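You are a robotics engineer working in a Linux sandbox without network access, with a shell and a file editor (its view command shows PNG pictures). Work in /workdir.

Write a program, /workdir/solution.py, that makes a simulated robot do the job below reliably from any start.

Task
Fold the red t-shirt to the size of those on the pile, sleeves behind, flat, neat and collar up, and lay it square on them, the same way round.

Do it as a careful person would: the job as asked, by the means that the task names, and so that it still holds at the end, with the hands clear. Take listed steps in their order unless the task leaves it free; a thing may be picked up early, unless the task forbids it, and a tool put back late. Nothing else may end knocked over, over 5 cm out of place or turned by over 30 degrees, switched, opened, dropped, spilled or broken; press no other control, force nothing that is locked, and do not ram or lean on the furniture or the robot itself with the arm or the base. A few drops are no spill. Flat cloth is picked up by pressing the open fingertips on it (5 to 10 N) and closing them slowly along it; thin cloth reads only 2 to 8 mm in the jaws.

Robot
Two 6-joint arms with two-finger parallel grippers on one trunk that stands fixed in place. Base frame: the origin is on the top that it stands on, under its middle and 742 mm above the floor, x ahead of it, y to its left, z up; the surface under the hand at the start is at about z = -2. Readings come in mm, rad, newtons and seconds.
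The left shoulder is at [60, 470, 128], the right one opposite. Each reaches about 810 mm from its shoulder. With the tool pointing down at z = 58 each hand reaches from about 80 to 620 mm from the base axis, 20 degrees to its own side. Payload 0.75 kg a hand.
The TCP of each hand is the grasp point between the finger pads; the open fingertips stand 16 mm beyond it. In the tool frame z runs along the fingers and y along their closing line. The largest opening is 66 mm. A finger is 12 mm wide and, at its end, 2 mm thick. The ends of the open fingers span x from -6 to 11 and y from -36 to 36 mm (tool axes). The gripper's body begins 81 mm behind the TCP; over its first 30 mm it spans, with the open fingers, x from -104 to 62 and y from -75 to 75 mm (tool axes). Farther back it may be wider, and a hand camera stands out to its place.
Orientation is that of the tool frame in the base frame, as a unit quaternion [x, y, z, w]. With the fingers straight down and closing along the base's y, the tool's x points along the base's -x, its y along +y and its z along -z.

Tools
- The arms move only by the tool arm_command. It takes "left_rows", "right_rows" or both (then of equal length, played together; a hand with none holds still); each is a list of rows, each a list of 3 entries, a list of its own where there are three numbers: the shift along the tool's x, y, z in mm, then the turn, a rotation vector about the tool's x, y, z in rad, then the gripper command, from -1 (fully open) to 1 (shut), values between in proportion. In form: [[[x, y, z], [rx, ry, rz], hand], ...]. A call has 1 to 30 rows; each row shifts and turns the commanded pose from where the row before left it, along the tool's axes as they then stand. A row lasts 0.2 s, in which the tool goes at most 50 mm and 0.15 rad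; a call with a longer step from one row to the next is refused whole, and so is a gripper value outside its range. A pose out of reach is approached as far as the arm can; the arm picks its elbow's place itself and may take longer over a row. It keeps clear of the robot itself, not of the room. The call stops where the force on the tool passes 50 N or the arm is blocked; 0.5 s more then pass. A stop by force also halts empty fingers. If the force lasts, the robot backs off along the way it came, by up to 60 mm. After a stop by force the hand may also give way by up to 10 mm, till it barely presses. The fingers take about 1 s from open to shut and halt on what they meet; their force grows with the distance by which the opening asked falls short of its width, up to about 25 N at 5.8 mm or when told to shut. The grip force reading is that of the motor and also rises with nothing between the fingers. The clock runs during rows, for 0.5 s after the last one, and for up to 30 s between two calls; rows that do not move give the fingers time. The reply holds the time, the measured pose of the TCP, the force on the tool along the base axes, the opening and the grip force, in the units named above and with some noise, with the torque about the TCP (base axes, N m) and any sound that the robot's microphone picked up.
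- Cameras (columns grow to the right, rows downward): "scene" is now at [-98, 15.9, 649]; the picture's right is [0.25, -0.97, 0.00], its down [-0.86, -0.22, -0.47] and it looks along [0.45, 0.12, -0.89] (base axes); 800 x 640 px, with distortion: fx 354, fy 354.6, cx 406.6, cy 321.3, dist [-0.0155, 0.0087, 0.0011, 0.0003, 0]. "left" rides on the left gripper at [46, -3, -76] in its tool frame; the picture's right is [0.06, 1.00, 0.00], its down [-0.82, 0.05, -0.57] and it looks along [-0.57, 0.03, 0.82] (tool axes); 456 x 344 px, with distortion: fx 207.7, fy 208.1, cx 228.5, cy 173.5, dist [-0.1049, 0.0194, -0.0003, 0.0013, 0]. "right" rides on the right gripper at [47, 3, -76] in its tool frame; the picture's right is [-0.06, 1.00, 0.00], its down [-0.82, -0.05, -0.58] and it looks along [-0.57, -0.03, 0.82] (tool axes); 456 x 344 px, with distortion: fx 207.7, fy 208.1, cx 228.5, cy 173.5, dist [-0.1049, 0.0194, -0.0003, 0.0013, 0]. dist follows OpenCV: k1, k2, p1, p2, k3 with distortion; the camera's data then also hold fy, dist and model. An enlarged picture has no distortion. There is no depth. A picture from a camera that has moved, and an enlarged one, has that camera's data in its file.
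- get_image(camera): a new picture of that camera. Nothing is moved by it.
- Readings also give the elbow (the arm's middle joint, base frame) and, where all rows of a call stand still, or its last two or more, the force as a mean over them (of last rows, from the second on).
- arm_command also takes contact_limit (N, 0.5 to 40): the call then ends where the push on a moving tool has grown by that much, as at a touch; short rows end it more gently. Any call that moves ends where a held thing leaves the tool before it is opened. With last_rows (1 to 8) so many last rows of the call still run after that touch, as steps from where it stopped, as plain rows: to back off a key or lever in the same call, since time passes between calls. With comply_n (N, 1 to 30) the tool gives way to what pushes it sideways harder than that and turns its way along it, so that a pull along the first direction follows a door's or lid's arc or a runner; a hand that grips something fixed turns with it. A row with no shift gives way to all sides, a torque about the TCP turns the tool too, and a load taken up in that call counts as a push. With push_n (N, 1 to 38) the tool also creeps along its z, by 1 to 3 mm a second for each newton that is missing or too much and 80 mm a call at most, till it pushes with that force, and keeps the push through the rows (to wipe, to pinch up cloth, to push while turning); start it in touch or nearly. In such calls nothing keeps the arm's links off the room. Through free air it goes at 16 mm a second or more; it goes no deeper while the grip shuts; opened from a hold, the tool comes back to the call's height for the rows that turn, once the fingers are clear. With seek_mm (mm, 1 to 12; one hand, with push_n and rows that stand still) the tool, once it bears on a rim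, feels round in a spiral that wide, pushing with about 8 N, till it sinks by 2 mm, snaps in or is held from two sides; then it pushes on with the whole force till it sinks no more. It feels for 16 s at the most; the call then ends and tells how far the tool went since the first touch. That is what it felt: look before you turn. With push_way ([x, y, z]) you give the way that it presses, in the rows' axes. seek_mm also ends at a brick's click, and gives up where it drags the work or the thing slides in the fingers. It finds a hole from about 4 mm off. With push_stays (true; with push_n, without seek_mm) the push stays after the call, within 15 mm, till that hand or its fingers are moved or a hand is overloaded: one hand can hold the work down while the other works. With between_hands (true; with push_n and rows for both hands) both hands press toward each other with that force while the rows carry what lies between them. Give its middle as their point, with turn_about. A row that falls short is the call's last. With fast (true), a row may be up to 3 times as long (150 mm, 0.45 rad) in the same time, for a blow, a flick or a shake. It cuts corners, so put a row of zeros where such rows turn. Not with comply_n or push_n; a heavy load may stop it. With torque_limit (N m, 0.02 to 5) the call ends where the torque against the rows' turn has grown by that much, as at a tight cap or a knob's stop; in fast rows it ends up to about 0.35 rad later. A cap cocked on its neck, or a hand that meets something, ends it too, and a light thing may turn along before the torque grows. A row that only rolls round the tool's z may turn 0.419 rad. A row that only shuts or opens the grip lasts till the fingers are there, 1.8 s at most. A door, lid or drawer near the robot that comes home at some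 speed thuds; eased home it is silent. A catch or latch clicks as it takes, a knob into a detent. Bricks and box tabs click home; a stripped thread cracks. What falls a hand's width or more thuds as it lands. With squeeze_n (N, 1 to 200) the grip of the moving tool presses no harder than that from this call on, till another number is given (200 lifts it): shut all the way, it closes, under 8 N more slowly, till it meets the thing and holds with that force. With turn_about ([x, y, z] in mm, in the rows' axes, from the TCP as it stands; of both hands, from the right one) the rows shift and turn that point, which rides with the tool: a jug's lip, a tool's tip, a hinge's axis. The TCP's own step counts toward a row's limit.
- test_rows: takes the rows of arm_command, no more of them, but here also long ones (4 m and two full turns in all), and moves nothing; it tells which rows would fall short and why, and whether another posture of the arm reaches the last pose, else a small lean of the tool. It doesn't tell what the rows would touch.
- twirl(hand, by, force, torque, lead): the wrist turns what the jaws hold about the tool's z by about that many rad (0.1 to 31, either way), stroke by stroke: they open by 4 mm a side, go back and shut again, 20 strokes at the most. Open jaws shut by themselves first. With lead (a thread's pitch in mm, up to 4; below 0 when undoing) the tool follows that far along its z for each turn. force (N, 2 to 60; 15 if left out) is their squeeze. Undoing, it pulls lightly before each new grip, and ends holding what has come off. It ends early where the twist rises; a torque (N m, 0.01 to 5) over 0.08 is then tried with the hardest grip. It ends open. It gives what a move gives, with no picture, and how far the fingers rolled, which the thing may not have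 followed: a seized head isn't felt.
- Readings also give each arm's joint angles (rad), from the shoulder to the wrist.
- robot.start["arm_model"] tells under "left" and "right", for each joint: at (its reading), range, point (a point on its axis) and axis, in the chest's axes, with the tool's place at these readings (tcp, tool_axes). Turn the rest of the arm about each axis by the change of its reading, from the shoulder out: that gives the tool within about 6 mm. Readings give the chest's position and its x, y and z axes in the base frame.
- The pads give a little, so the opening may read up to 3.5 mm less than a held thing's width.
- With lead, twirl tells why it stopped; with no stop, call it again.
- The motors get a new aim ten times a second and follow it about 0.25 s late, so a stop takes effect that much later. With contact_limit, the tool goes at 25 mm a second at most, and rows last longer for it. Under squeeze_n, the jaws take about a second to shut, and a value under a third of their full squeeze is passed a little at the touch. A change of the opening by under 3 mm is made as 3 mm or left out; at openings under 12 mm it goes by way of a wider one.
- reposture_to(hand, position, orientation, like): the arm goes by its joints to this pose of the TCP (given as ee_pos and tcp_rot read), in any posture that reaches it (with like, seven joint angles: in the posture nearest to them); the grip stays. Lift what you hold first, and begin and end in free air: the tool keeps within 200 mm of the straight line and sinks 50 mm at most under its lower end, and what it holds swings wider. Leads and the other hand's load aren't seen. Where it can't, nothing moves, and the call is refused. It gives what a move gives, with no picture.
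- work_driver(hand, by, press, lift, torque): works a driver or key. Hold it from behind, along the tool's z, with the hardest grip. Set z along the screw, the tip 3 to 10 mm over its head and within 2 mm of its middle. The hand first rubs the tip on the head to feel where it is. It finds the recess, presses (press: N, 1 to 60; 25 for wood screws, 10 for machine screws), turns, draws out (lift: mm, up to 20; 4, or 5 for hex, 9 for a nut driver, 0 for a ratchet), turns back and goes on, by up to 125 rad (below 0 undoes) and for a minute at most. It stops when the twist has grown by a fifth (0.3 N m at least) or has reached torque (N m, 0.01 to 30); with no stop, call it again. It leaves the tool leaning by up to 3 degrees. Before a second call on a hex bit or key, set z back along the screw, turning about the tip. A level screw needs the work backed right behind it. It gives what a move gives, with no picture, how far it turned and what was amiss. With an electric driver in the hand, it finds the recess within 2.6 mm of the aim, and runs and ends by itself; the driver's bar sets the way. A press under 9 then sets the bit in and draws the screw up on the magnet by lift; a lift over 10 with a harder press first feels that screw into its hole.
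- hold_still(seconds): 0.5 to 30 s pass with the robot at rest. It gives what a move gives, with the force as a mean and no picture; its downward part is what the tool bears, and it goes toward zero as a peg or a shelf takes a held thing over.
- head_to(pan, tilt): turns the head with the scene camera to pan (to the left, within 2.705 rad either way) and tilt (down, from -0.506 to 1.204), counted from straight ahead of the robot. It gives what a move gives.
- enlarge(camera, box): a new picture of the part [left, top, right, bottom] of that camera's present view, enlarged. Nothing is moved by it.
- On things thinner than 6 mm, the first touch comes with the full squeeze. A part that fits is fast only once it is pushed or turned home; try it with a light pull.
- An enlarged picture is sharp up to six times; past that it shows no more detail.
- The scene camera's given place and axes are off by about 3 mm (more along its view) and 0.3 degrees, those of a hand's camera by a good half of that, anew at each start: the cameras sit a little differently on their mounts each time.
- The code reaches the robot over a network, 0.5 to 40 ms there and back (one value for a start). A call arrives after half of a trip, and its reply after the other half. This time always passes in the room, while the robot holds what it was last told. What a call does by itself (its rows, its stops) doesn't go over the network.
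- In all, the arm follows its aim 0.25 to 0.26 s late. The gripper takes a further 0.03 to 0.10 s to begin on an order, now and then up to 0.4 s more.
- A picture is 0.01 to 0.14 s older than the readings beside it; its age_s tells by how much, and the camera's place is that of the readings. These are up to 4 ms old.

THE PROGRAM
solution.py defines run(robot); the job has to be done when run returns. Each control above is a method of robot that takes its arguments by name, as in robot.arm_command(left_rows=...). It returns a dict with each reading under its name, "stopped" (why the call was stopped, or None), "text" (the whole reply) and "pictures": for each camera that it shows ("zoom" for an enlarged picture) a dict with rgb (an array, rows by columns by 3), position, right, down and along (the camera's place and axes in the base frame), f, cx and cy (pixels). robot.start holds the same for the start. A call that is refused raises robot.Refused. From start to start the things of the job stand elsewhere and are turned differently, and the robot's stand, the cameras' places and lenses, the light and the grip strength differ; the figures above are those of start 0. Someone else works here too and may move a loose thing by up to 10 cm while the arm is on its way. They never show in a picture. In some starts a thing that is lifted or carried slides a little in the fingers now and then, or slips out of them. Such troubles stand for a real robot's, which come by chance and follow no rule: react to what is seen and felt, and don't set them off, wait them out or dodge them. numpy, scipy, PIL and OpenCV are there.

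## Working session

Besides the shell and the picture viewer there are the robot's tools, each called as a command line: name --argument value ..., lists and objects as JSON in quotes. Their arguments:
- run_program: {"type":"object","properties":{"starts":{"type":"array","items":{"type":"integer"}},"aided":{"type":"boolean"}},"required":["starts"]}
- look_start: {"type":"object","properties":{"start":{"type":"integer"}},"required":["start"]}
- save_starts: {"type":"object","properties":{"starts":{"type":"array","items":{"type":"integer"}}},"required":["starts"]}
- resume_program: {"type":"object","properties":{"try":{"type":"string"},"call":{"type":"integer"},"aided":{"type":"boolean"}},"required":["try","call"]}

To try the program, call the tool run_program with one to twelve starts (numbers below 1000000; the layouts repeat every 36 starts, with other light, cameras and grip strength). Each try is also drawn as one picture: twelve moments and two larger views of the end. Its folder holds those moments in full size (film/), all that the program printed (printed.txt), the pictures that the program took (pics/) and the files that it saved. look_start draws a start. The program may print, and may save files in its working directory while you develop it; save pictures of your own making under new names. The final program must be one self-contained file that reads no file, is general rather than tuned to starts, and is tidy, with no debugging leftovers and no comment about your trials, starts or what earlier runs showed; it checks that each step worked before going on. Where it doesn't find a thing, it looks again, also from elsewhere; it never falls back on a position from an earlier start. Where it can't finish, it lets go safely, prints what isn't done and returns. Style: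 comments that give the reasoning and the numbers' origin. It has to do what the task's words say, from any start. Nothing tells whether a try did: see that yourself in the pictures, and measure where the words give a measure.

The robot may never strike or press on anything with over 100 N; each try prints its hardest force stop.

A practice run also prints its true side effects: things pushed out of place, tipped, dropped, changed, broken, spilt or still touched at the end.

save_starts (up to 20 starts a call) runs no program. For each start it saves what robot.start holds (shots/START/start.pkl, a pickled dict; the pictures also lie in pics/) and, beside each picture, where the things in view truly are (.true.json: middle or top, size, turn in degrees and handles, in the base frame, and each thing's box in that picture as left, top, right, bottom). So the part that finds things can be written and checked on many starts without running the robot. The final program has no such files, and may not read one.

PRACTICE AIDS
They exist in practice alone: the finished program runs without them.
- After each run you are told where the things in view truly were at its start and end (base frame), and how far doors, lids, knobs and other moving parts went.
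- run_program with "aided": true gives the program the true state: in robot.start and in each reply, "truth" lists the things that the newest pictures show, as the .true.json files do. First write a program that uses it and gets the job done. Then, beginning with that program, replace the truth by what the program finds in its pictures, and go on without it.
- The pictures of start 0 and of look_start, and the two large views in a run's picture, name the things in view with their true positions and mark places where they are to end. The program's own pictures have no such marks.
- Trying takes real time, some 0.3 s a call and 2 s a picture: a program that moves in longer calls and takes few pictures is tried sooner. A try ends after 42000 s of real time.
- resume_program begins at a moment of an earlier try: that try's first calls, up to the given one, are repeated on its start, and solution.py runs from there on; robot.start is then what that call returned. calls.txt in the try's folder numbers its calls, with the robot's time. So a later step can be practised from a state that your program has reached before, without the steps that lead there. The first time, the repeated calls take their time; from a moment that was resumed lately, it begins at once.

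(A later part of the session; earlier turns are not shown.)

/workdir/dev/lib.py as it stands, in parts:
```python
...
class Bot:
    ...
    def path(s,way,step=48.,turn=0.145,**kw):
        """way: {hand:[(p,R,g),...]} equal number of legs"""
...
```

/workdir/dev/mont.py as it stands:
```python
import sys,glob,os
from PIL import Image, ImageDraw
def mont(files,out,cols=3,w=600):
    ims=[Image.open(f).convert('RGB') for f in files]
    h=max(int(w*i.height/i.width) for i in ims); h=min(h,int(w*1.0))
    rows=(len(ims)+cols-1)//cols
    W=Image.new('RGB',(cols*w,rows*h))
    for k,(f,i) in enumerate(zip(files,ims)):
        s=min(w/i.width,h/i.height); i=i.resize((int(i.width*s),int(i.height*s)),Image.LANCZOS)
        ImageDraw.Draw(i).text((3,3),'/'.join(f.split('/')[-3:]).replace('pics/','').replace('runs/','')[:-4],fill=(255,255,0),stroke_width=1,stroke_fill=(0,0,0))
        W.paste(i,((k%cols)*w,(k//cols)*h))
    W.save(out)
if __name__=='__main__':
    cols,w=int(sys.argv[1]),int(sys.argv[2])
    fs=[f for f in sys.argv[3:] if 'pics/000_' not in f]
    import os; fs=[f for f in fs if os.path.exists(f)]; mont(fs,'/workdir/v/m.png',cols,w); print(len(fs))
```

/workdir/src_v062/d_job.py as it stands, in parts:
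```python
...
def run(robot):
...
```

run_program --starts '[358,359,361,362,363,364,365,366,367,368,369,370]'

```text
start 358: the simulator could not run this start; take another

start 359: the program ran to its end; ended at 292 s after 215 calls; force stops 0; side effects: none; picture: runs/062_start359/film.png
truly, at the start (base frame, mm): red t-shirt middle [216.0, 45.0, 18.0], its own corners (two of the hem, then the upper outer ends) [[227.0, 61.0, -6.0], [162.0, 43.0, -6.0], [122.0, 32.0, -2.0], [304.0, 89.0, -7.0]], the middle of its top edge [105.0, 76.0, -6.0], 24% lying open; folded green t-shirt middle [312.0, -356.0, 22.0]; folded blue t-shirt middle [313.0, -347.0, 2.0]; blue washing tub middle [425.0, 482.0, 27.0], turned -4.0 degrees
truly, at the end (base frame, mm): red t-shirt middle [305.0, -388.0, 42.0], its own corners (two of the hem, then the upper outer ends) [[398.0, -319.0, 34.0], [432.0, -355.0, 34.0], [276.0, -333.0, 30.0], [347.0, -414.0, 47.0]], the middle of its top edge [384.0, -339.0, 45.0], 26% lying open; blue washing tub middle [425.0, 482.0, 27.0], turned -4.0 degrees; folded green t-shirt middle [315.0, -383.0, 20.0]; folded blue t-shirt middle [318.0, -376.0, 2.0]
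The red t-shirt lies folded on the pile.

start 361: the program ran to its end; ended at 201 s after 152 calls; force stops 0; side effects: none; picture: runs/062_start361/film.png
truly, at the start (base frame, mm): red t-shirt middle [306.0, 163.0, 20.0], its own corners (two of the hem, then the upper outer ends) [[304.0, 181.0, -5.0], [267.0, 126.0, -5.0], [244.0, 90.0, -1.0], [343.0, 254.0, -5.0]], the middle of its top edge [203.0, 112.0, -5.0], 24% lying open; folded green t-shirt middle [168.0, -260.0, 24.0]; folded blue t-shirt middle [176.0, -256.0, 4.0]
truly, at the end (base frame, mm): red t-shirt middle [167.0, -251.0, 45.0], its own corners (two of the hem, then the upper outer ends) [[257.0, -285.0, 36.0], [263.0, -314.0, 33.0], [202.0, -205.0, 32.0], [183.0, -250.0, 46.0]], the middle of its top edge [259.0, -295.0, 46.0], 26% lying open; blue washing tub middle [537.0, 610.0, 29.0], turned -9.0 degrees; folded green t-shirt middle [165.0, -256.0, 22.0]; folded blue t-shirt middle [170.0, -253.0, 3.0]
The red t-shirt lies folded on the pile.

start 362: the simulator could not run this start; take another

start 363: the program ran to its end; ended at 230 s after 175 calls; force stops 0; side effects: none; picture: runs/062_start363/film.png
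truly, at the start (base frame, mm): red t-shirt middle [376.0, 121.0, 22.0], its own corners (two of the hem, then the upper outer ends) [[387.0, 136.0, -3.0], [322.0, 121.0, -3.0], [281.0, 110.0, 1.0], [465.0, 162.0, -3.0]], the middle of its top edge [266.0, 154.0, -3.0], 24% lying open; folded green t-shirt middle [232.0, -246.0, 26.0]; folded blue t-shirt middle [238.0, -240.0, 6.0]; blue washing tub middle [632.0, 557.0, 31.0], turned -11.0 degrees
truly, at the end (base frame, mm): red t-shirt middle [228.0, -229.0, 47.0], its own corners (two of the hem, then the upper outer ends) [[325.0, -222.0, 38.0], [328.0, -272.0, 37.0], [248.0, -180.0, 35.0], [263.0, -245.0, 49.0]], the middle of its top edge [326.0, -242.0, 45.0], 25% lying open; folded green t-shirt middle [231.0, -232.0, 24.0]; folded blue t-shirt middle [235.0, -226.0, 5.0]; blue washing tub middle [632.0, 557.0, 31.0], turned -11.0 degrees
The red t-shirt lies folded on the pile.

start 364: the program ran to its end; ended at 235 s after 175 calls; force stops 0; side effects: none; picture: runs/062_start364/film.png
truly, at the start (base frame, mm): red t-shirt middle [405.0, 105.0, 18.0], its own corners (two of the hem, then the upper outer ends) [[409.0, 123.0, -7.0], [357.0, 82.0, -6.0], [324.0, 55.0, -2.0], [468.0, 181.0, -7.0]], the middle of its top edge [291.0, 88.0, -6.0], 24% lying open; folded green t-shirt middle [328.0, -272.0, 22.0]; folded blue t-shirt middle [334.0, -267.0, 2.0]; blue washing tub middle [630.0, 526.0, 27.0], turned -10.0 degrees
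truly, at the end (base frame, mm): red t-shirt middle [322.0, -264.0, 42.0], its own corners (two of the hem, then the upper outer ends) [[429.0, -233.0, 47.0], [418.0, -274.0, 34.0], [344.0, -230.0, 29.0], [355.0, -275.0, 52.0]], the middle of its top edge [416.0, -282.0, 43.0], 26% lying open; folded green t-shirt middle [324.0, -272.0, 20.0]; folded blue t-shirt middle [329.0, -267.0, 1.0]; blue washing tub middle [630.0, 526.0, 27.0], turned -10.0 degrees
The red t-shirt lies folded on the pile.

start 365: the program ran to its end; ended at 231 s after 176 calls; force stops 0; side effects: none; picture: runs/062_start365/film.png
truly, at the start (base frame, mm): red t-shirt middle [417.0, 3.0, 22.0], its own corners (two of the hem, then the upper outer ends) [[430.0, 17.0, -2.0], [364.0, 11.0, -2.0], [322.0, 7.0, 2.0], [512.0, 31.0, -3.0]], the middle of its top edge [313.0, 53.0, -2.0], 24% lying open; folded green t-shirt middle [446.0, -407.0, 26.0]; folded blue t-shirt middle [454.0, -406.0, 6.0]
truly, at the end (base frame, mm): red t-shirt middle [428.0, -379.0, 49.0], its own corners (two of the hem, then the upper outer ends) [[513.0, -433.0, 40.0], [489.0, -439.0, 38.0], [455.0, -356.0, 33.0], [452.0, -392.0, 38.0]], the middle of its top edge [521.0, -444.0, 52.0], 27% lying open; folded green t-shirt middle [435.0, -383.0, 25.0]; folded blue t-shirt middle [441.0, -381.0, 6.0]
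The red t-shirt lies folded on the pile.

start 366: the program ran to its end; ended at 233 s after 179 calls; force stops 0; side effects: none; picture: runs/062_start366/film.png
truly, at the start (base frame, mm): red t-shirt middle [276.0, 62.0, 22.0], its own corners (two of the hem, then the upper outer ends) [[279.0, 81.0, -2.0], [229.0, 37.0, -2.0], [198.0, 8.0, 2.0], [336.0, 141.0, -3.0]], the middle of its top edge [163.0, 40.0, -2.0], 24% lying open; folded green t-shirt middle [182.0, -222.0, 26.0]; folded blue t-shirt middle [184.0, -214.0, 6.0]
truly, at the end (base frame, mm): red t-shirt middle [169.0, -215.0, 47.0], its own corners (two of the hem, then the upper outer ends) [[258.0, -167.0, 39.0], [266.0, -194.0, 38.0], [186.0, -152.0, 37.0], [204.0, -206.0, 53.0]], the middle of its top edge [269.0, -180.0, 44.0], 27% lying open; blue washing tub middle [595.0, 509.0, 32.0], turned -12.0 degrees
The red t-shirt lies folded on the pile.

start 367: the simulator could not run this start; take another

start 368: the simulator could not run this start; take another

start 369: the program ran to its end; ended at 298 s after 230 calls; force stops 0; side effects: none; picture: runs/062_start369/film.png
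truly, at the start (base frame, mm): red t-shirt middle [322.0, 54.0, 20.0], its own corners (two of the hem, then the upper outer ends) [[330.0, 71.0, -5.0], [270.0, 42.0, -5.0], [232.0, 24.0, -1.0], [402.0, 113.0, -5.0]], the middle of its top edge [208.0, 64.0, -5.0], 24% lying open; folded green t-shirt middle [385.0, -195.0, 24.0]; folded blue t-shirt middle [388.0, -187.0, 4.0]
truly, at the end (base frame, mm): red t-shirt middle [360.0, -202.0, 45.0], its own corners (two of the hem, then the upper outer ends) [[459.0, -141.0, 36.0], [434.0, -158.0, 35.0], [357.0, -152.0, 32.0], [395.0, -201.0, 53.0]], the middle of its top edge [458.0, -171.0, 47.0], 26% lying open; blue washing tub middle [521.0, 553.0, 29.0], turned -10.0 degrees
The red t-shirt lies folded on the pile.

start 370: the program ran to its end; ended at 251 s after 190 calls; force stops 0; side effects: none; picture: runs/062_start370/film.png
truly, at the start (base frame, mm): red t-shirt middle [269.0, 110.0, 22.0], its own corners (two of the hem, then the upper outer ends) [[275.0, 128.0, -2.0], [219.0, 92.0, -2.0], [184.0, 68.0, 2.0], [340.0, 180.0, -2.0]], the middle of its top edge [155.0, 104.0, -2.0], 24% lying open; folded green t-shirt middle [361.0, -219.0, 26.0]; folded blue t-shirt middle [365.0, -211.0, 7.0]; blue washing tub middle [504.0, 533.0, 32.0], turned -10.0 degrees
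truly, at the end (base frame, mm): red t-shirt middle [353.0, -230.0, 47.0], its own corners (two of the hem, then the upper outer ends) [[449.0, -202.0, 41.0], [426.0, -192.0, 38.0], [359.0, -179.0, 36.0], [410.0, -249.0, 43.0]], the middle of its top edge [459.0, -204.0, 44.0], 27% lying open; blue washing tub middle [504.0, 533.0, 32.0], turned -10.0 degrees; folded green t-shirt middle [360.0, -230.0, 25.0]
The red t-shirt lies folded on the pile.
```

```bash
cd /workdir; for s in 358 362 367 368; do echo "== $s: $(ls runs/062_start$s 2>&1 | tr '\n' ' ') $(ls runs/062_start$s/pics 2>/dev/null | wc -l)"; tail -2 runs/062_start$s/calls.txt runs/062_start$s/printed.txt 2>/dev/null; done; df -h /workdir /tmp | tail -2; python3 dev/un.py $(for s in 359 361 363 364 365 366 369 370; do echo runs/062_start$s; done) > /tmp/un062.txt; grep -E "==|free" /tmp/un062.txt | awk '/==/{if(l)print l; print; f=1; next} f{print; f=0} {l=$0} END{print l}'; python3 dev/mont.py 4 400 $(for s in 359 361 363 364 365 366 369 370; do ls /tmp/un/${s}_*free.png | tail -1; done)
```

```text
== 358: pics printed.txt solution.py  228
== 362: pics printed.txt solution.py  190
== 367: pics printed.txt solution.py  222
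== 368: pics printed.txt solution.py  196
/dev/vda        252G   21G   61G  25% /
/dev/vda        252G   21G   61G  25% /
== 359
208 free 222x170 col 1 [-10, 5, -1, -2, -2, -10, -3, -8] L78 A57
239 free 223x180 col -5 [-3, 2, 6, 3, -6, -7, 2, -4] K70 M82
== 361
151 free 216x181 col -6 [8, 8, 0, -4, -9, -11, 4, 0] 
175 free 214x183 col -6 [3, 9, 2, -3, -9, -13, 5, 1] 
== 363
184 free 208x183 col -5 [2, 5, -4, -7, -5, -3, 2, -1] 
197 free 207x184 col 2 [-1, 7, -4, -6, -4, -3, 3, 0] 
== 364
184 free 210x179 col 6 [1, 4, -9, -10, -7, -1, 1, 0] 
197 free 210x182 col 11 [0, 5, -8, -9, -7, -1, 2, 1] 
== 365
177 free 226x180 col 19 [14, -1, -2, -4, -1, -2, -4, -1] A59 C78
199 free 225x181 col 17 [17, 0, -2, -3, 5, 3, -3, -1] L88 E66 A67 C70
== 366
188 free 214x187 col -3 [1, -4, -3, -12, 3, -6, 10, 9] 
202 free 218x191 col -0 [-2, -4, 0, -11, -1, -3, 14, 11] E56
== 369
229 free 215x182 col -7 [-4, -5, -4, -1, 8, -5, 1, 6] J79 K57
251 free 213x186 col -4 [-10, -8, -1, 1, 6, -6, 3, 7] L64 J82
== 370
190 free 219x186 col -1 [14, 8, -2, 3, -9, -5, -7, 7] E58 A56
212 free 216x189 col 2 [11, 7, 0, 4, -6, -5, -10, 9] A75
8
```

View /workdir/v/m.png

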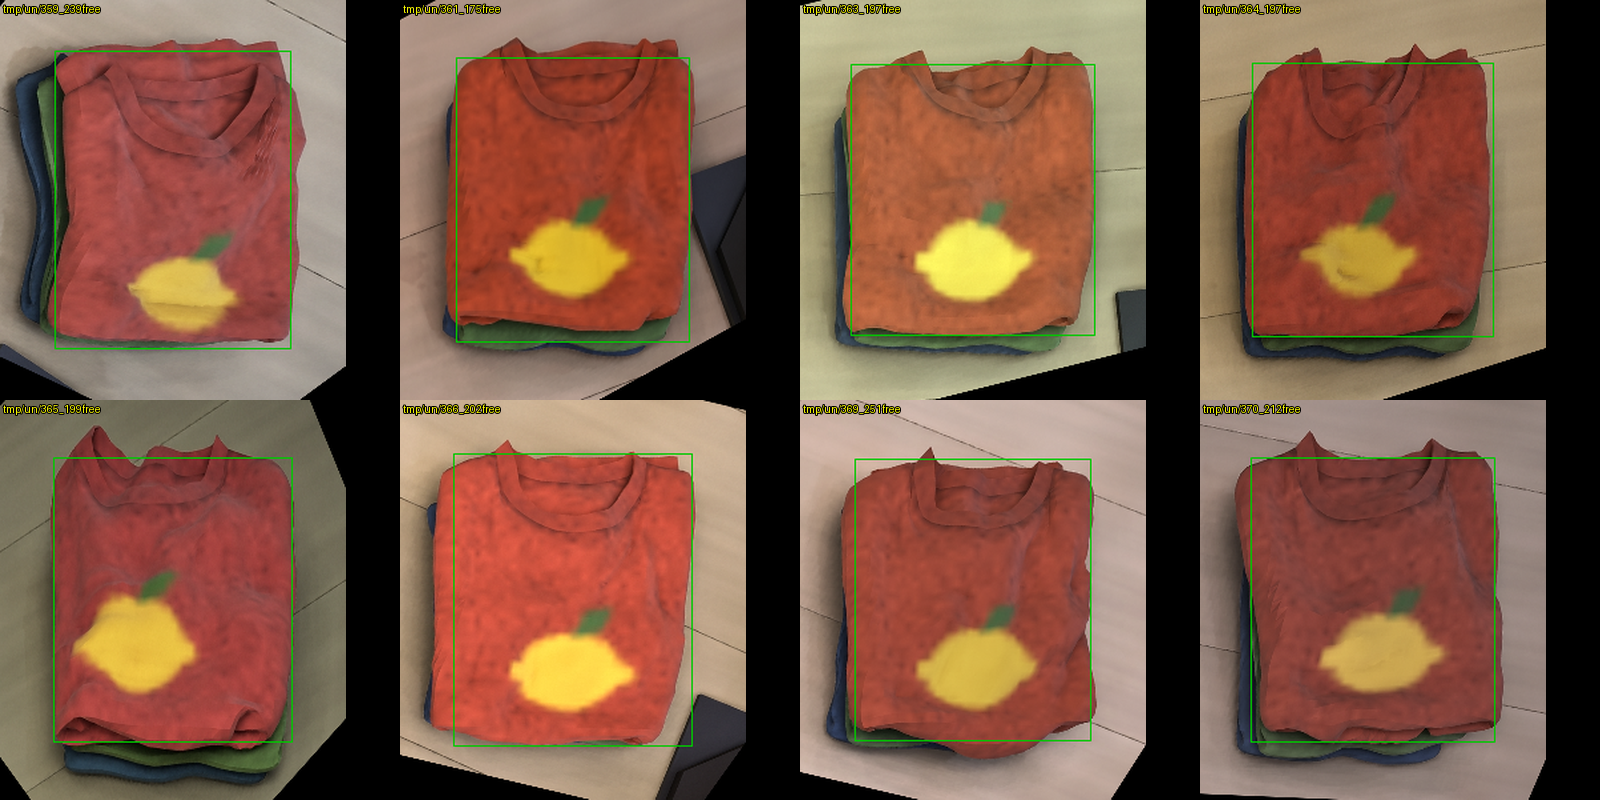

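```bash
cd /workdir && for s in 358 362 367 368 359 361 363 364 365 366 369 370; do echo "$s: $(ls -t --time-style=full-iso -l runs/062_start$s/pics/*.png | head -1 | awk '{print $7,$9}' | sed 's/\.[0-9]* .*pics\// /') | $(cat runs/062_start$s/printed.txt | tr '\n' ' ')"; done; python3 dev/un.py $(for s in 358 362 367 368; do echo runs/062_start$s; done) | grep -v " pile "; python3 dev/mont.py 4 450 $(for s in 358 362 367 368; do ls -t runs/062_start$s/pics/*scene.png | head -1; done)
```

```text
358: 00:00:00 000_left.png | Attempt 1 failed: the left hand does not reach far enough. 
362: 00:00:00 000_left.png | 
367: 00:00:00 000_left.png | Attempt 1 failed: the shirt is on the pile, but it lies askew. 
368: 00:00:00 000_left.png | Attempt 1 failed: the shirt would not lie neatly: something sticks out. 
359: 00:00:00 000_left.png | The red t-shirt lies folded on the pile. 
361: 00:00:00 000_left.png | The red t-shirt lies folded on the pile. 
363: 00:00:00 000_left.png | The red t-shirt lies folded on the pile. 
364: 00:00:00 000_left.png | The red t-shirt lies folded on the pile. 
365: 00:00:00 000_left.png | The red t-shirt lies folded on the pile. 
366: 00:00:00 000_left.png | The red t-shirt lies folded on the pile. 
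369: 00:00:00 000_left.png | The red t-shirt lies folded on the pile. 
370: 00:00:00 000_left.png | The red t-shirt lies folded on the pile. 
== 358
155 half (210,-1) lead 19
181 held 196x164 col -18 [-18, -1, -12, -11, 32, 21, 3, -12] L123 W95 E128 A68 J294 C78 V74
195 held 216x179 col -11 [3, 17, -1, -2, 23, 17, 2, -5] L161 E92 A59 J214
209 held 194x211 col -32 [13, 37, -2, -8, 11, 16, 7, -3] L212 E149 A98 B120 J275 K104 C140
223 held 215x188 col -4 [9, 36, 0, -4, 14, 12, 39, -4] L199 W155 E156 A174 J226 K66
237 held 203x186 col -24 [3, 36, -8, -4, 10, -4, 26, -13] L186 W89 E144 A157 J221 C99
251 held 205x172 col -16 [-8, 25, -14, 1, 19, 1, 25, -13] L178 W110 E102 A156 J270 C65
== 362
139 half (213,-8) lead 23
166 held 226x164 col 11 [11, 24, -6, -30, -13, -1, 15, -1] L94 W127 E121 A98 B120 S77
180 held 225x166 col 7 [11, 32, -4, -16, 1, 5, -3, -7] L149 W92 E127 A83 S72
194 held 232x168 col 5 [6, 26, -5, -11, 4, 14, -3, -7] L159 W72 E102 A78 S76
208 held 210x170 col 2 [-4, 8, 1, -15, 8, 13, -3, -7] L86 W86 E59 A65 S56
222 held 210x179 col 0 [0, 14, 0, -2, -1, 12, -1, -4] L106 E57 A56
236 held 212x174 col 2 [-2, 13, -3, -7, 2, 11, -2, -4] L95 A57
250 held 217x177 col 1 [-1, 11, -3, -1, 1, 9, -1, -5] L77 S62
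== 367
115 half (214,5) lead 17
141 held 214x174 col -1 [-5, -6, 10, 0, 9, -3, -1, -3] J58
151 free 220x183 col -9 [-7, -2, 10, 1, 9, -13, 0, -2] L82 A90 J69
156 free 220x183 col -9 [-8, -2, 10, 1, 9, -13, 0, -2] L84 A90 J69
== 368
123 half (209,-17) lead 23
149 held 197x172 col 0 [-19, -14, 1, -5, -1, -6, 1, 5] L99 E77 J66
163 held 191x163 col -3 [-14, -8, -6, -2, 4, -14, -3, -4] L110 E55 A70 B80 J170 V78
177 held 195x167 col 3 [-13, -7, -3, -3, -8, -14, -1, -2] L107 B80 J72
191 held 196x162 col -8 [-11, -2, -10, -3, 0, -13, -4, -3] L99 W56 B80 J155 V85
205 held 193x170 col -3 [-15, -7, -4, -2, -5, -11, -2, -1] L105 E59 B80 J99 V56
219 held 193x166 col -4 [-16, -7, -8, -6, -2, -9, 0, -2] L99 E63 B80 J108 V95
233 held 192x170 col -3 [-14, -8, -4, 0, 3, -14, -1, 0] L111 E56 A66 B80 J169 V59Traceback (most recent call last):
  File "/workdir/dev/mont.py", line 16, in <module>
    import os; fs=[f for f in fs if os.path.exists(f)]; mont(fs,'/workdir/v/m.png',cols,w); print(len(fs))
                                                        ~~~~^^^^^^^^^^^^^^^^^^^^^^^^^^^^^^
  File "/workdir/dev/mont.py", line 5, in mont
    h=max(int(w*i.height/i.width) for i in ims); h=min(h,int(w*1.0))
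ValueError: max() iterable argument is empty
```

View /workdir/v/m.png

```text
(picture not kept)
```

run_program --starts '[358,362,367,368,371,372,373,374]'

```text
start 358: the program ran to its end; ended at 1641 s after 1304 calls; force stops 0; side effects: none; picture: runs/063_start358/film.png
truly, at the start (base frame, mm): red t-shirt middle [377.0, 26.0, 23.0], its own corners (two of the hem, then the upper outer ends) [[385.0, 43.0, -2.0], [325.0, 14.0, -2.0], [287.0, -5.0, 2.0], [456.0, 85.0, -2.0]], the middle of its top edge [263.0, 35.0, -2.0], 24% lying open; folded green t-shirt middle [213.0, -276.0, 27.0]; folded blue t-shirt middle [220.0, -273.0, 7.0]
truly, at the end (base frame, mm): red t-shirt middle [234.0, 121.0, 11.0], its own corners (two of the hem, then the upper outer ends) [[165.0, 126.0, 2.0], [161.0, 40.0, 9.0], [139.0, -14.0, -2.0], [317.0, 130.0, -2.0]], the middle of its top edge [364.0, 66.0, -1.0], 42% lying open; folded green t-shirt middle [233.0, -284.0, 25.0]; folded blue t-shirt middle [239.0, -284.0, 6.0]; blue washing tub middle [627.0, 522.0, 32.0], turned -13.0 degrees
Attempt 1 failed: the shirt would not lie neatly: something sticks out.
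Attempt 2 failed: the shirt would not lie neatly: its side is not straight.
Attempt 3 failed: the shirt would not lie flat.
Attempt 4 failed: the shirt would not lie neatly: something sticks out.
Trying again: the fingers did not find the table.
Attempt 5 failed: the shirt would not lie flat.
Attempt 6 failed: the shirt would not lie neatly: its edges are off the pile's.
Attempt 7 failed: the shirt would not lie neatly: it lies askew.
Not done: the shirt would not lie neatly: it lies askew.

start 362: the program ran to its end; ended at 1378 s after 1150 calls; force stops 0; side effects: none; picture: runs/063_start362/film.png
truly, at the start (base frame, mm): red t-shirt middle [217.0, 54.0, 24.0], its own corners (two of the hem, then the upper outer ends) [[228.0, 69.0, 0.0], [163.0, 54.0, 0.0], [123.0, 44.0, 4.0], [307.0, 95.0, 0.0]], the middle of its top edge [107.0, 88.0, 0.0], 23% lying open; folded green t-shirt middle [182.0, -225.0, 28.0]; folded blue t-shirt middle [190.0, -222.0, 9.0]; blue washing tub middle [531.0, 522.0, 34.0], turned -17.0 degrees
truly, at the end (base frame, mm): red t-shirt middle [185.0, -204.0, 48.0], its own corners (two of the hem, then the upper outer ends) [[273.0, -249.0, 41.0], [271.0, -298.0, 37.0], [243.0, -181.0, 39.0], [183.0, -218.0, 55.0]], the middle of its top edge [275.0, -247.0, 51.0], 27% lying open; blue washing tub middle [531.0, 522.0, 34.0], turned -17.0 degrees
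Attempt 1 failed: the shirt would not lie neatly: its length is wrong.
Attempt 2 failed: the shirt would not lie neatly: its length is wrong.
Attempt 3 failed: the hem did not come to lie at the shoulders.
Attempt 4 failed: the shirt would not lie neatly: its length is wrong.
Attempt 5 failed: the hem did not come to lie at the shoulders.
Attempt 6 failed: the shirt would not lie neatly: its length is wrong.
The red t-shirt lies folded on the pile.

start 367: the program ran to its end; ended at 216 s after 155 calls; force stops 0; side effects: none; picture: runs/063_start367/film.png
truly, at the start (base frame, mm): red t-shirt middle [239.0, 70.0, 16.0], its own corners (two of the hem, then the upper outer ends) [[241.0, 89.0, -8.0], [193.0, 43.0, -8.0], [163.0, 13.0, -4.0], [295.0, 152.0, -9.0]], the middle of its top edge [127.0, 43.0, -8.0], 24% lying open; folded green t-shirt middle [302.0, -283.0, 20.0]; folded blue t-shirt middle [302.0, -274.0, 0.0]
truly, at the end (base frame, mm): red t-shirt middle [290.0, -290.0, 42.0], its own corners (two of the hem, then the upper outer ends) [[354.0, -215.0, 34.0], [389.0, -247.0, 32.0], [292.0, -230.0, 27.0], [313.0, -274.0, 42.0]], the middle of its top edge [372.0, -231.0, 43.0], 26% lying open; blue washing tub middle [461.0, 469.0, 26.0], turned -6.0 degrees; folded green t-shirt middle [294.0, -290.0, 19.0]; folded blue t-shirt middle [294.0, -284.0, 0.0]
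The red t-shirt lies folded on the pile.

start 368: the program ran to its end; ended at 237 s after 188 calls; force stops 0; side effects: none; picture: runs/063_start368/film.png
truly, at the start (base frame, mm): red t-shirt middle [311.0, 8.0, 20.0], its own corners (two of the hem, then the upper outer ends) [[321.0, 24.0, -4.0], [258.0, 3.0, -4.0], [218.0, -12.0, 0.0], [397.0, 57.0, -4.0]], the middle of its top edge [198.0, 31.0, -4.0], 24% lying open; folded green t-shirt middle [306.0, -364.0, 24.0]; folded blue t-shirt middle [309.0, -356.0, 5.0]
truly, at the end (base frame, mm): red t-shirt middle [291.0, -374.0, 45.0], its own corners (two of the hem, then the upper outer ends) [[382.0, -317.0, 36.0], [364.0, -324.0, 35.0], [271.0, -317.0, 33.0], [346.0, -376.0, 40.0]], the middle of its top edge [387.0, -328.0, 46.0], 24% lying open; folded green t-shirt middle [300.0, -376.0, 23.0]; folded blue t-shirt middle [305.0, -370.0, 4.0]; blue washing tub middle [558.0, 510.0, 30.0], turned -11.0 degrees
The red t-shirt lies folded on the pile.

start 371: the program ran to its end; ended at 272 s after 212 calls; force stops 0; side effects: none; picture: runs/063_start371/film.png
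truly, at the start (base frame, mm): red t-shirt middle [290.0, 65.0, 18.0], its own corners (two of the hem, then the upper outer ends) [[294.0, 84.0, -7.0], [242.0, 42.0, -6.0], [209.0, 16.0, -2.0], [354.0, 141.0, -7.0]], the middle of its top edge [176.0, 49.0, -6.0], 24% lying open; folded green t-shirt middle [203.0, -258.0, 22.0]; folded blue t-shirt middle [211.0, -254.0, 2.0]; blue washing tub middle [517.0, 478.0, 27.0], turned -10.0 degrees
truly, at the end (base frame, mm): red t-shirt middle [194.0, -254.0, 42.0], its own corners (two of the hem, then the upper outer ends) [[316.0, -270.0, 34.0], [296.0, -337.0, 28.0], [227.0, -195.0, 32.0], [212.0, -281.0, 46.0]], the middle of its top edge [279.0, -306.0, 45.0], 29% lying open; blue washing tub middle [517.0, 478.0, 27.0], turned -10.0 degrees; folded green t-shirt middle [200.0, -260.0, 20.0]; folded blue t-shirt middle [206.0, -257.0, 2.0]
The red t-shirt lies folded on the pile.

start 372: the program ran to its end; ended at 248 s after 194 calls; force stops 0; side effects: none; picture: runs/063_start372/film.png
truly, at the start (base frame, mm): red t-shirt middle [244.0, 178.0, 20.0], its own corners (two of the hem, then the upper outer ends) [[251.0, 195.0, -4.0], [193.0, 164.0, -4.0], [156.0, 143.0, 0.0], [320.0, 241.0, -5.0]], the middle of its top edge [129.0, 182.0, -4.0], 24% lying open; folded green t-shirt middle [370.0, -252.0, 24.0]; folded blue t-shirt middle [373.0, -244.0, 4.0]; blue washing tub middle [469.0, 632.0, 30.0], turned -4.0 degrees
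truly, at the end (base frame, mm): red t-shirt middle [370.0, -260.0, 45.0], its own corners (two of the hem, then the upper outer ends) [[468.0, -184.0, 38.0], [455.0, -236.0, 35.0], [388.0, -209.0, 31.0], [425.0, -257.0, 49.0]], the middle of its top edge [465.0, -233.0, 50.0], 26% lying open; blue washing tub middle [469.0, 632.0, 30.0], turned -4.0 degrees; folded green t-shirt middle [374.0, -263.0, 23.0]; folded blue t-shirt middle [377.0, -256.0, 4.0]
The red t-shirt lies folded on the pile.

start 373: the program ran to its end; ended at 368 s after 290 calls; force stops 0; side effects: none; picture: runs/063_start373/film.png
truly, at the start (base frame, mm): red t-shirt middle [193.0, 46.0, 24.0], its own corners (two of the hem, then the upper outer ends) [[199.0, 64.0, 0.0], [143.0, 27.0, 0.0], [108.0, 4.0, 4.0], [264.0, 115.0, 0.0]], the middle of its top edge [79.0, 40.0, 0.0], 24% lying open; folded green t-shirt middle [345.0, -336.0, 29.0]; folded blue t-shirt middle [352.0, -332.0, 9.0]
truly, at the end (base frame, mm): red t-shirt middle [326.0, -327.0, 47.0], its own corners (two of the hem, then the upper outer ends) [[450.0, -323.0, 41.0], [414.0, -372.0, 40.0], [331.0, -299.0, 36.0], [380.0, -364.0, 50.0]], the middle of its top edge [416.0, -356.0, 48.0], 28% lying open; blue washing tub middle [468.0, 481.0, 34.0], turned -6.0 degrees; folded green t-shirt middle [333.0, -327.0, 26.0]; folded blue t-shirt middle [339.0, -322.0, 8.0]
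Attempt 1 failed: the halves lie askew on each other.
The red t-shirt lies folded on the pile.

start 374: the program ran to its end; ended at 229 s after 180 calls; force stops 0; side effects: none; picture: runs/063_start374/film.png
truly, at the start (base frame, mm): red t-shirt middle [193.0, 150.0, 19.0], its own corners (two of the hem, then the upper outer ends) [[205.0, 165.0, -6.0], [139.0, 151.0, -6.0], [98.0, 142.0, -2.0], [284.0, 189.0, -6.0]], the middle of its top edge [84.0, 187.0, -6.0], 24% lying open; folded green t-shirt middle [242.0, -192.0, 23.0]; folded blue t-shirt middle [249.0, -188.0, 3.0]; blue washing tub middle [444.0, 598.0, 28.0], turned -8.0 degrees
truly, at the end (base frame, mm): red t-shirt middle [226.0, -183.0, 43.0], its own corners (two of the hem, then the upper outer ends) [[327.0, -198.0, 37.0], [323.0, -198.0, 34.0], [249.0, -148.0, 32.0], [225.0, -190.0, 48.0]], the middle of its top edge [328.0, -209.0, 44.0], 28% lying open; blue washing tub middle [444.0, 598.0, 28.0], turned -8.0 degrees
The red t-shirt lies folded on the pile.
```

```bash
cd /workdir; (python3 dev/un.py runs/063_start358 runs/063_start367 runs/063_start368 runs/063_start371 > /tmp/un063a.txt &  python3 dev/un.py runs/063_start362 runs/063_start372 runs/063_start373 runs/063_start374 > /tmp/un063b.txt; wait); cat /tmp/un063a.txt /tmp/un063b.txt > /tmp/un063.txt; awk '/== 358/,/== 367/' /tmp/un063.txt; awk '/== 362/,/== 372/' /tmp/un063.txt
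```

```text
== 358
6 pile (209,-277) -26 216x180
18 pile (315,-295) -25 210x183
31 pile (262,-254) -23 208x183
43 pile (266,-241) -20 213x174
155 half (214,5) lead 18
181 held 216x151 col -19 [0, 13, -8, -18, 42, 27, -3, -14] L221 W129 E168 A61 J334 K72 C79
193 half (217,-2) lead 18
197 half (217,-2) lead 19
272 half (192,9) lead 34
298 held 212x168 col -3 [-16, -7, 7, 6, 28, 32, -4, -18] L97 E127 A56 J265 K97
312 held 204x178 col -23 [7, 23, -8, -6, 15, 21, -5, -9] L178 W68 E93 A66 J263 K117 C102
326 held 222x171 col 13 [4, 20, -3, -14, 9, 24, 4, -2] L177 W64 E96 A62 J141 K108 C67
340 held 225x164 col 5 [8, 24, -7, -17, -4, 23, -3, -6] L192 W90 E98 A109 J165 K128
354 held 216x172 col -5 [-4, 3, 2, -6, 13, 21, -3, -6] L97 E86 J267 K125
368 held 214x170 col 2 [4, 10, -1, -9, 5, 4, 15, -2] L61 W56 E59 A68 J153 K136
382 held 223x167 col 3 [12, 18, 1, -6, 2, 6, 15, -7] L98 W62 E73 A87 J193 K137
393 half (216,-4) lead 35
397 half (216,-5) lead 35
497 half (222,-5) lead -8
600 half (222,4) lead 97
680 half (215,-2) lead 20
704 held 204x159 col -12 [-22, -25, -2, -5, 66, 21, -12, -13] L176 W73 E265 A181 J338 C55
715 half (203,23) lead -2
719 half (203,23) lead -2
738 half (218,4) lead -4
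785 half (219,4) lead 62
891 half (231,-5) lead -20
1103 half (207,-5) lead 31
1127 held 238x167 col 2 [-37, -44, 3, -6, 78, 15, -36, -10] L164 W167 E313 A253 B89 J77 S104
1243 half (216,1) lead 14
1267 held 220x164 col -9 [-10, 0, 6, 2, 28, 22, -5, -13] L111 E113 J275
1281 held 237x166 col -9 [8, 24, -14, -8, 28, 26, 5, -4] L208 W71 E111 A66 J243 K73
1295 held 235x182 col 4 [9, 39, -7, -11, 5, -3, 64, -7] L174 W229 E257 A284 J243 S62 K56 V61
1309 held 236x188 col -22 [-20, 28, -15, -13, 4, 10, 71, -19] L155 W230 E283 A360 B80 J254 S91 K59 C90
1321 half (229,5) lead 14
1330 pile (228,-286) -28 214x172
== 367
== 362
6 pile (180,-225) -28 216x180
18 pile (247,-240) -31 209x183
139 half (222,2) lead 9
166 held 232x157 col 0 [20, 36, -17, -34, -4, 6, 13, -2] L167 W145 E143 A69 B120 S64 V84
180 held 216x174 col 4 [13, 33, -8, -11, 6, 13, 5, -3] L186 W56 E133 A82 J123 V55
194 held 237x174 col -1 [8, 30, 0, -5, 5, 18, 3, -8] L190 E118 A85 S61 V62
208 held 236x177 col 1 [5, 28, -4, -5, 7, 23, 0, -9] L203 W56 E113 A94 S70 V67
222 held 235x179 col 12 [5, 28, -1, -5, 9, 12, -2, -9] L159 W56 E112 A90 S83 V73
236 held 243x173 col 17 [11, 43, -12, -8, 6, 18, -3, -10] L244 W85 E171 A127 S84 C73
250 held 241x180 col 20 [-1, 27, 11, -9, 13, 22, 0, -11] L196 W78 E109 A112 J57 S82 C82
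262 half (230,26) lead -11
266 half (231,24) lead -12
277 half (230,25) lead -11
286 pile (271,-248) -33 206x183
288 half (231,26) lead -12
356 half (213,-0) lead 25
379 held 240x164 col 15 [18, 33, -22, -32, -10, 7, 18, 0] L160 W128 E131 A74 B120 S85 C67 V59
393 held 226x173 col 12 [12, 29, -3, -10, -4, 13, -1, -5] L166 W59 E114 A68 S72 C56
407 held 227x169 col 2 [5, 23, -4, -9, 4, 20, -3, -10] L173 W77 E92 A71 S71 V55
421 held 222x175 col 4 [5, 17, -2, -7, 4, 16, -1, -8] L134 W57 E68 S68 V72
435 held 224x174 col 4 [4, 17, -3, -8, 6, 18, -1, -8] L142 W60 E73 S73 V74
449 held 226x174 col 2 [5, 18, -1, -7, 6, 17, -1, -8] L142 W59 E72 S71 V77
463 held 226x172 col -0 [2, 19, -6, -10, 4, 15, 0, -8] L137 W70 E76 A66 S79 V65
474 half (203,4) lead 14
478 half (207,4) lead 11
527 half (205,-5) lead 47
532 half (205,-5) lead 47
536 half (204,-5) lead 47
607 half (218,15) lead 14
630 held 203x162 col 8 [17, 29, -11, -27, -5, -2, 15, -7] L106 W137 E115 A89 B80 J162 V72
644 held 228x165 col 2 [6, 21, -10, -16, 6, 8, 6, -10] L115 W105 E84 A62 S95 V82
658 held 221x173 col 0 [1, 13, 6, -8, 16, 16, -5, -8] L116 W63 E65 S67
672 held 203x171 col 4 [10, 28, -2, -11, 1, 8, -1, -4] L144 W59 E113 A75 J163
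686 held 210x169 col 3 [6, 28, -2, -8, 9, 20, -5, -7] L190 W59 E112 A89 J180
700 held 215x170 col 1 [3, 25, 5, -10, 13, 20, -5, -5] L179 W62 E98 A87 J148
714 held 245x163 col 6 [9, 33, -3, -13, 7, 20, 0, -5] L209 W71 E130 A94 S83 V62
725 half (209,11) lead -11
729 half (209,11) lead -10
846 half (205,3) lead 38
851 half (205,3) lead 38
855 half (205,4) lead 38
924 half (216,-5) lead 10
948 held 227x162 col 2 [15, 33, -24, -29, -10, -9, 17, 1] L92 W112 E130 A71 B120 S86 V60
962 held 236x173 col 4 [5, 30, -9, -5, -3, 20, 7, -7] L202 W63 E121 A103 J84 S85 V61
976 held 222x171 col -2 [1, 19, 1, -8, 7, 14, 1, -9] L134 W66 E77 A74 S75 V73
990 held 225x175 col -1 [1, 15, 1, -3, 6, 17, -2, -9] L128 E68 A56 S78 V62
1004 held 226x174 col 0 [1, 15, 7, -4, 9, 17, 0, -15] L127 W73 E67 A58 S78 V78
1018 held 220x173 col -1 [6, 25, -6, -7, 2, 16, 2, -7] L165 E102 A77 S71
1032 held 221x174 col -1 [2, 21, 0, -4, 7, 19, -1, -10] L158 E82 A75 S69
1043 half (226,-4) lead 15
1047 half (226,-4) lead 15
1115 half (209,5) lead 29
1139 held 211x171 col 14 [9, 19, -13, -22, -9, 0, 16, -2] L76 W95 E87 A71 B80 J61 C64 V56
1153 held 211x177 col 0 [-4, 8, 1, -5, 2, 9, 4, -9] L71 W58 S58
1161 free 220x181 col 9 [4, 9, 0, -4, -4, 4, 1, -6] 
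1163 free 220x181 col 9 [4, 9, 0, -4, -4, 4, 1, -6] 
1172 free 219x181 col 11 [3, 9, 0, -5, -6, 1, 1, -6] 
1174 free 219x181 col 11 [3, 9, 0, -5, -6, 1, 1, -6] 
== 372
```

```bash
cd /workdir; cmp solution.py sol_062.py && cmp solution.py runs/063_start374/solution.py && echo same; grep -nE "open\(|pickle|truth|import os|TODO" solution.py; grep -E "==|free" /tmp/un063.txt | awk '/==/{if(l)print l; print; l=""; f=1; next} f{print; f=0} {l=$0} END{print l}'; python3 dev/mont.py 5 340 $(for s in 362 367 368 371 372 373 374; do ls /tmp/un/${s}_*free.png | sort -V | tail -1; done) /tmp/un/358_181held.png /tmp/un/358_368held.png /tmp/un/358_1267held.png
```

```text
same
== 358
== 367
156 free 218x182 col 6 [15, 9, 6, -3, -6, -10, -1, -1] E61
180 free 214x189 col 13 [-10, 6, 13, 1, -8, -14, 4, 1] L96 W70 E57 A63 C55
== 368
196 free 218x168 col 6 [1, 13, -11, -3, -12, -8, -5, 1] W65
209 free 217x176 col 11 [-3, 11, -3, 0, -14, -7, 3, 5] L67 E56 M66 C61
== 371
212 free 228x186 col -15 [5, 12, 5, -1, 2, -2, 4, 4] L56 C81
234 free 226x186 col -18 [5, 11, 6, -1, 0, -3, 6, 3] C88
== 362
1161 free 220x181 col 9 [4, 9, 0, -4, -4, 4, 1, -6] 
1174 free 219x181 col 11 [3, 9, 0, -5, -6, 1, 1, -6] 
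== 372
202 free 216x184 col 14 [5, 1, -2, -3, -3, -11, 2, 6] C63
215 free 216x187 col 13 [4, 1, 2, -2, -4, -10, 6, 9] J59 C55
== 373
294 free 221x193 col -8 [0, -2, 10, 11, 6, -6, -6, 4] W59
316 free 219x194 col -6 [1, 2, 11, 9, 3, -8, -5, 3] W55
== 374
189 free 215x193 col 6 [-3, -1, 3, 6, -10, -5, 2, -4] L55 J59
202 free 215x194 col 9 [-3, -1, 4, 7, -9, -4, 2, -4] J60
10
```

View /workdir/v/m.png

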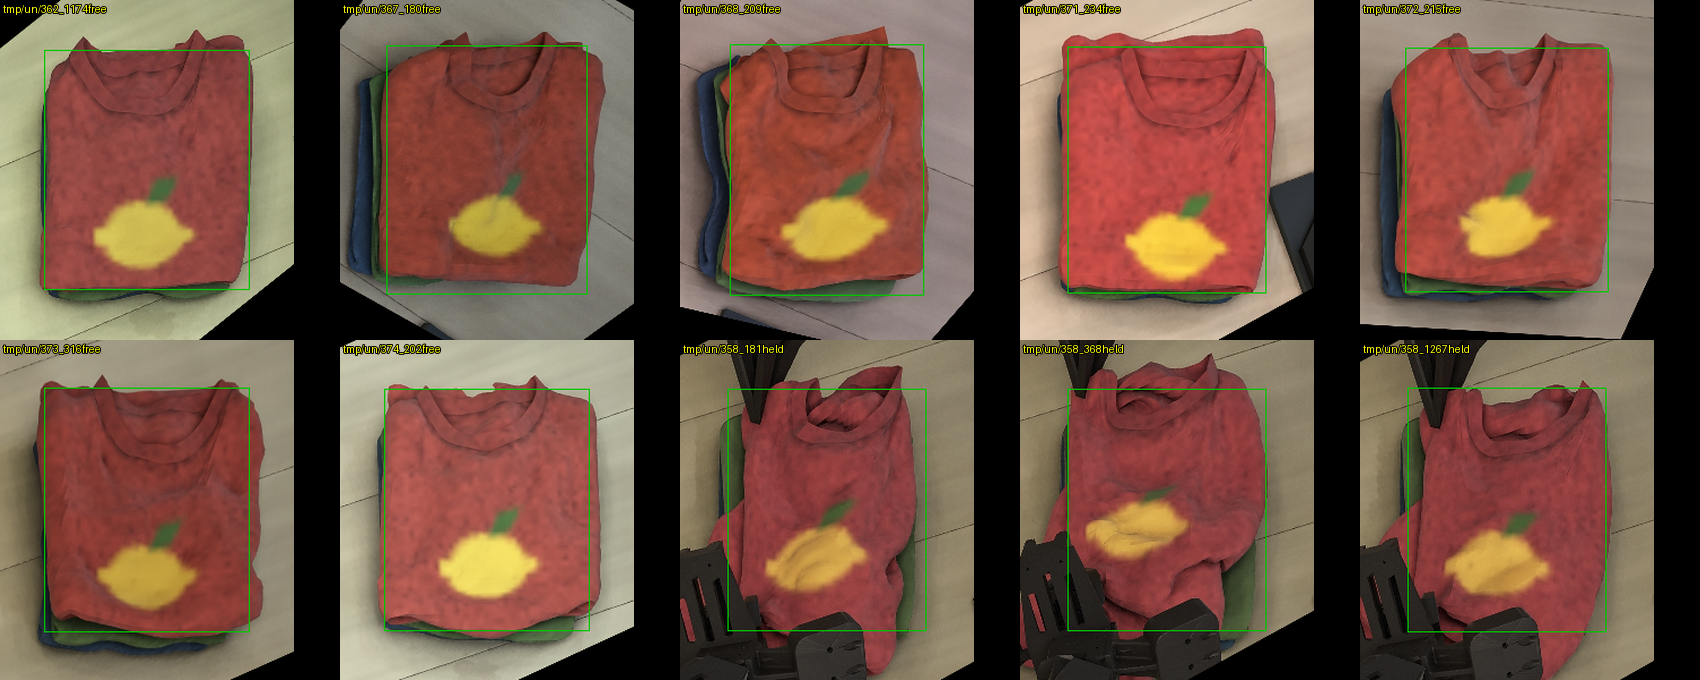

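```bash
cd /workdir && python3 - <<'EOF'
import glob,os,subprocess
fs=[]
for d,ns in (('063_start358',(155,272,680,1243)),('063_start362',(139,1115))):
    R=sorted((int(os.path.basename(f).split('_')[0]),f) for f in glob.glob(f'runs/{d}/pics/*_right.png'))
    for n in ns:
        fs+=[f'/tmp/un/{d[-3:]}_{n}half.png',[f for k,f in R if n<k<n+16][-1]]
subprocess.run(['python3','dev/mont.py','4','420',*fs])
EOF
```

```text
12
```

View /workdir/v/m.png

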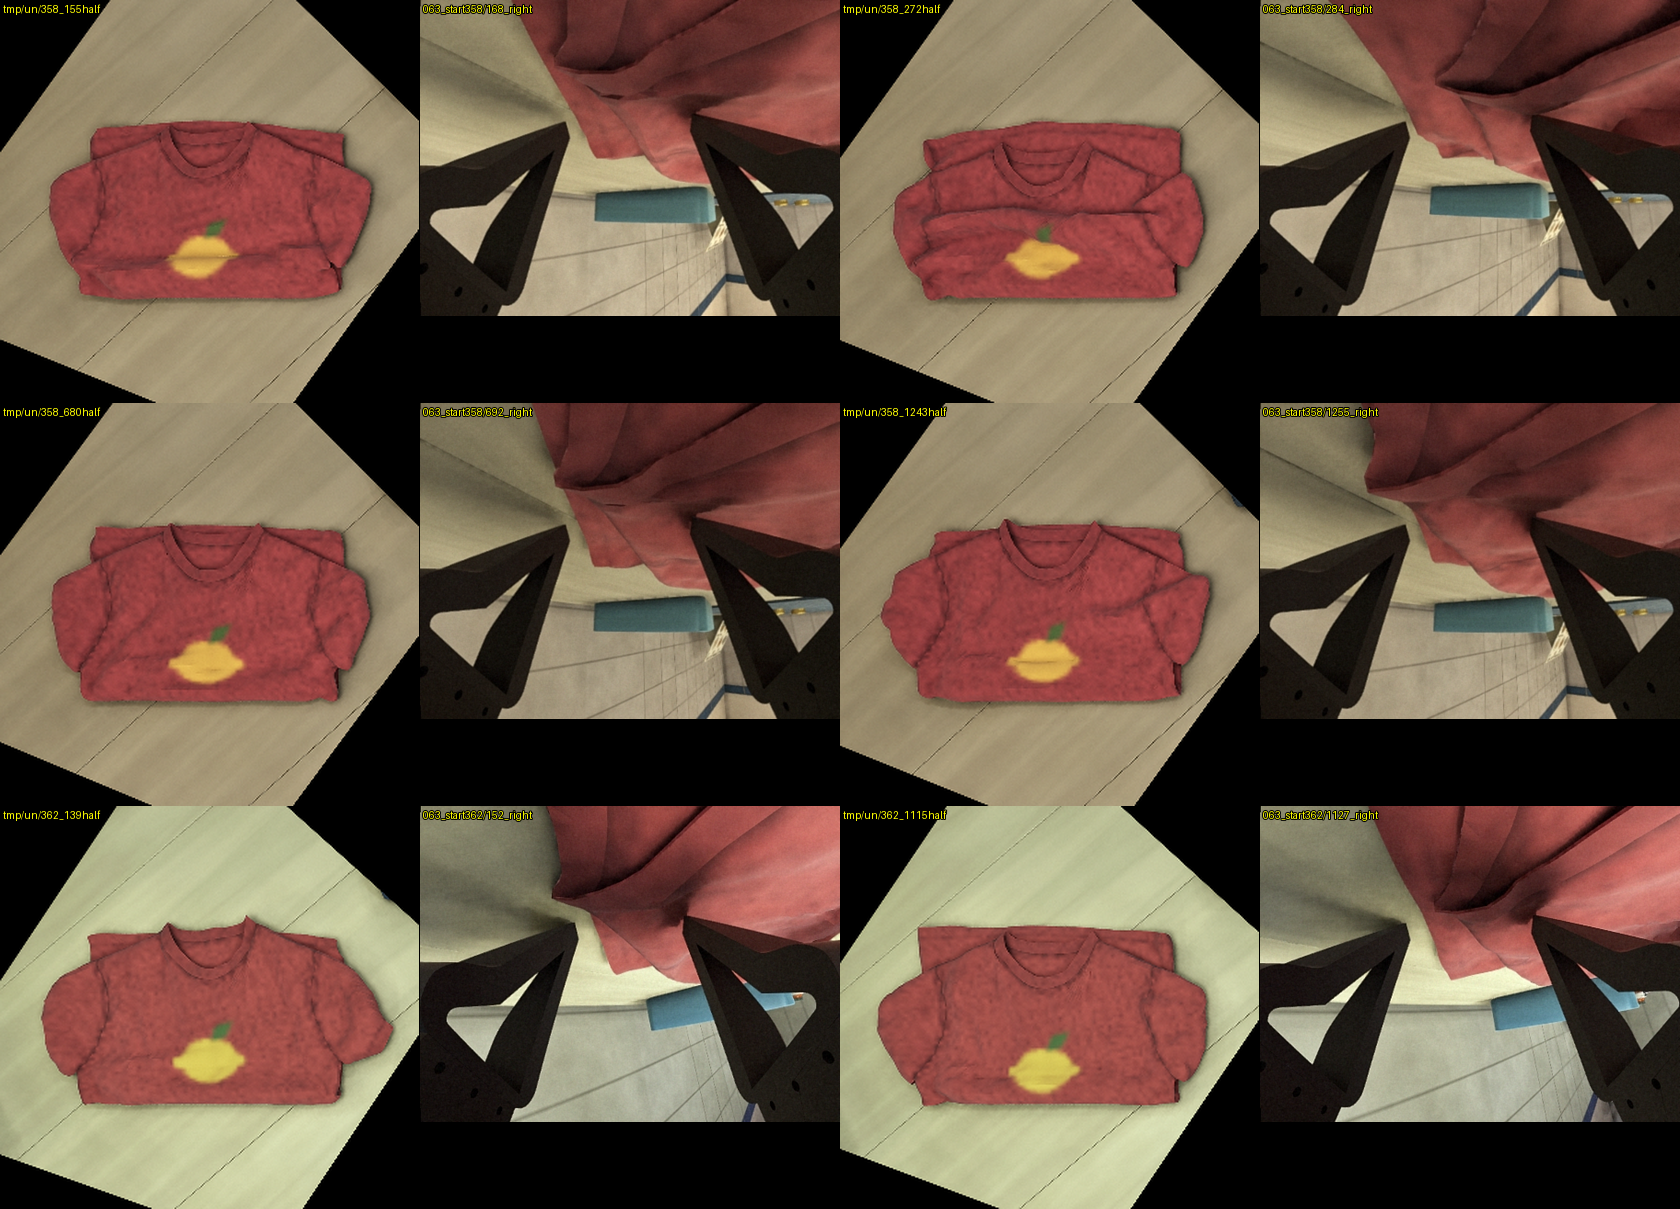

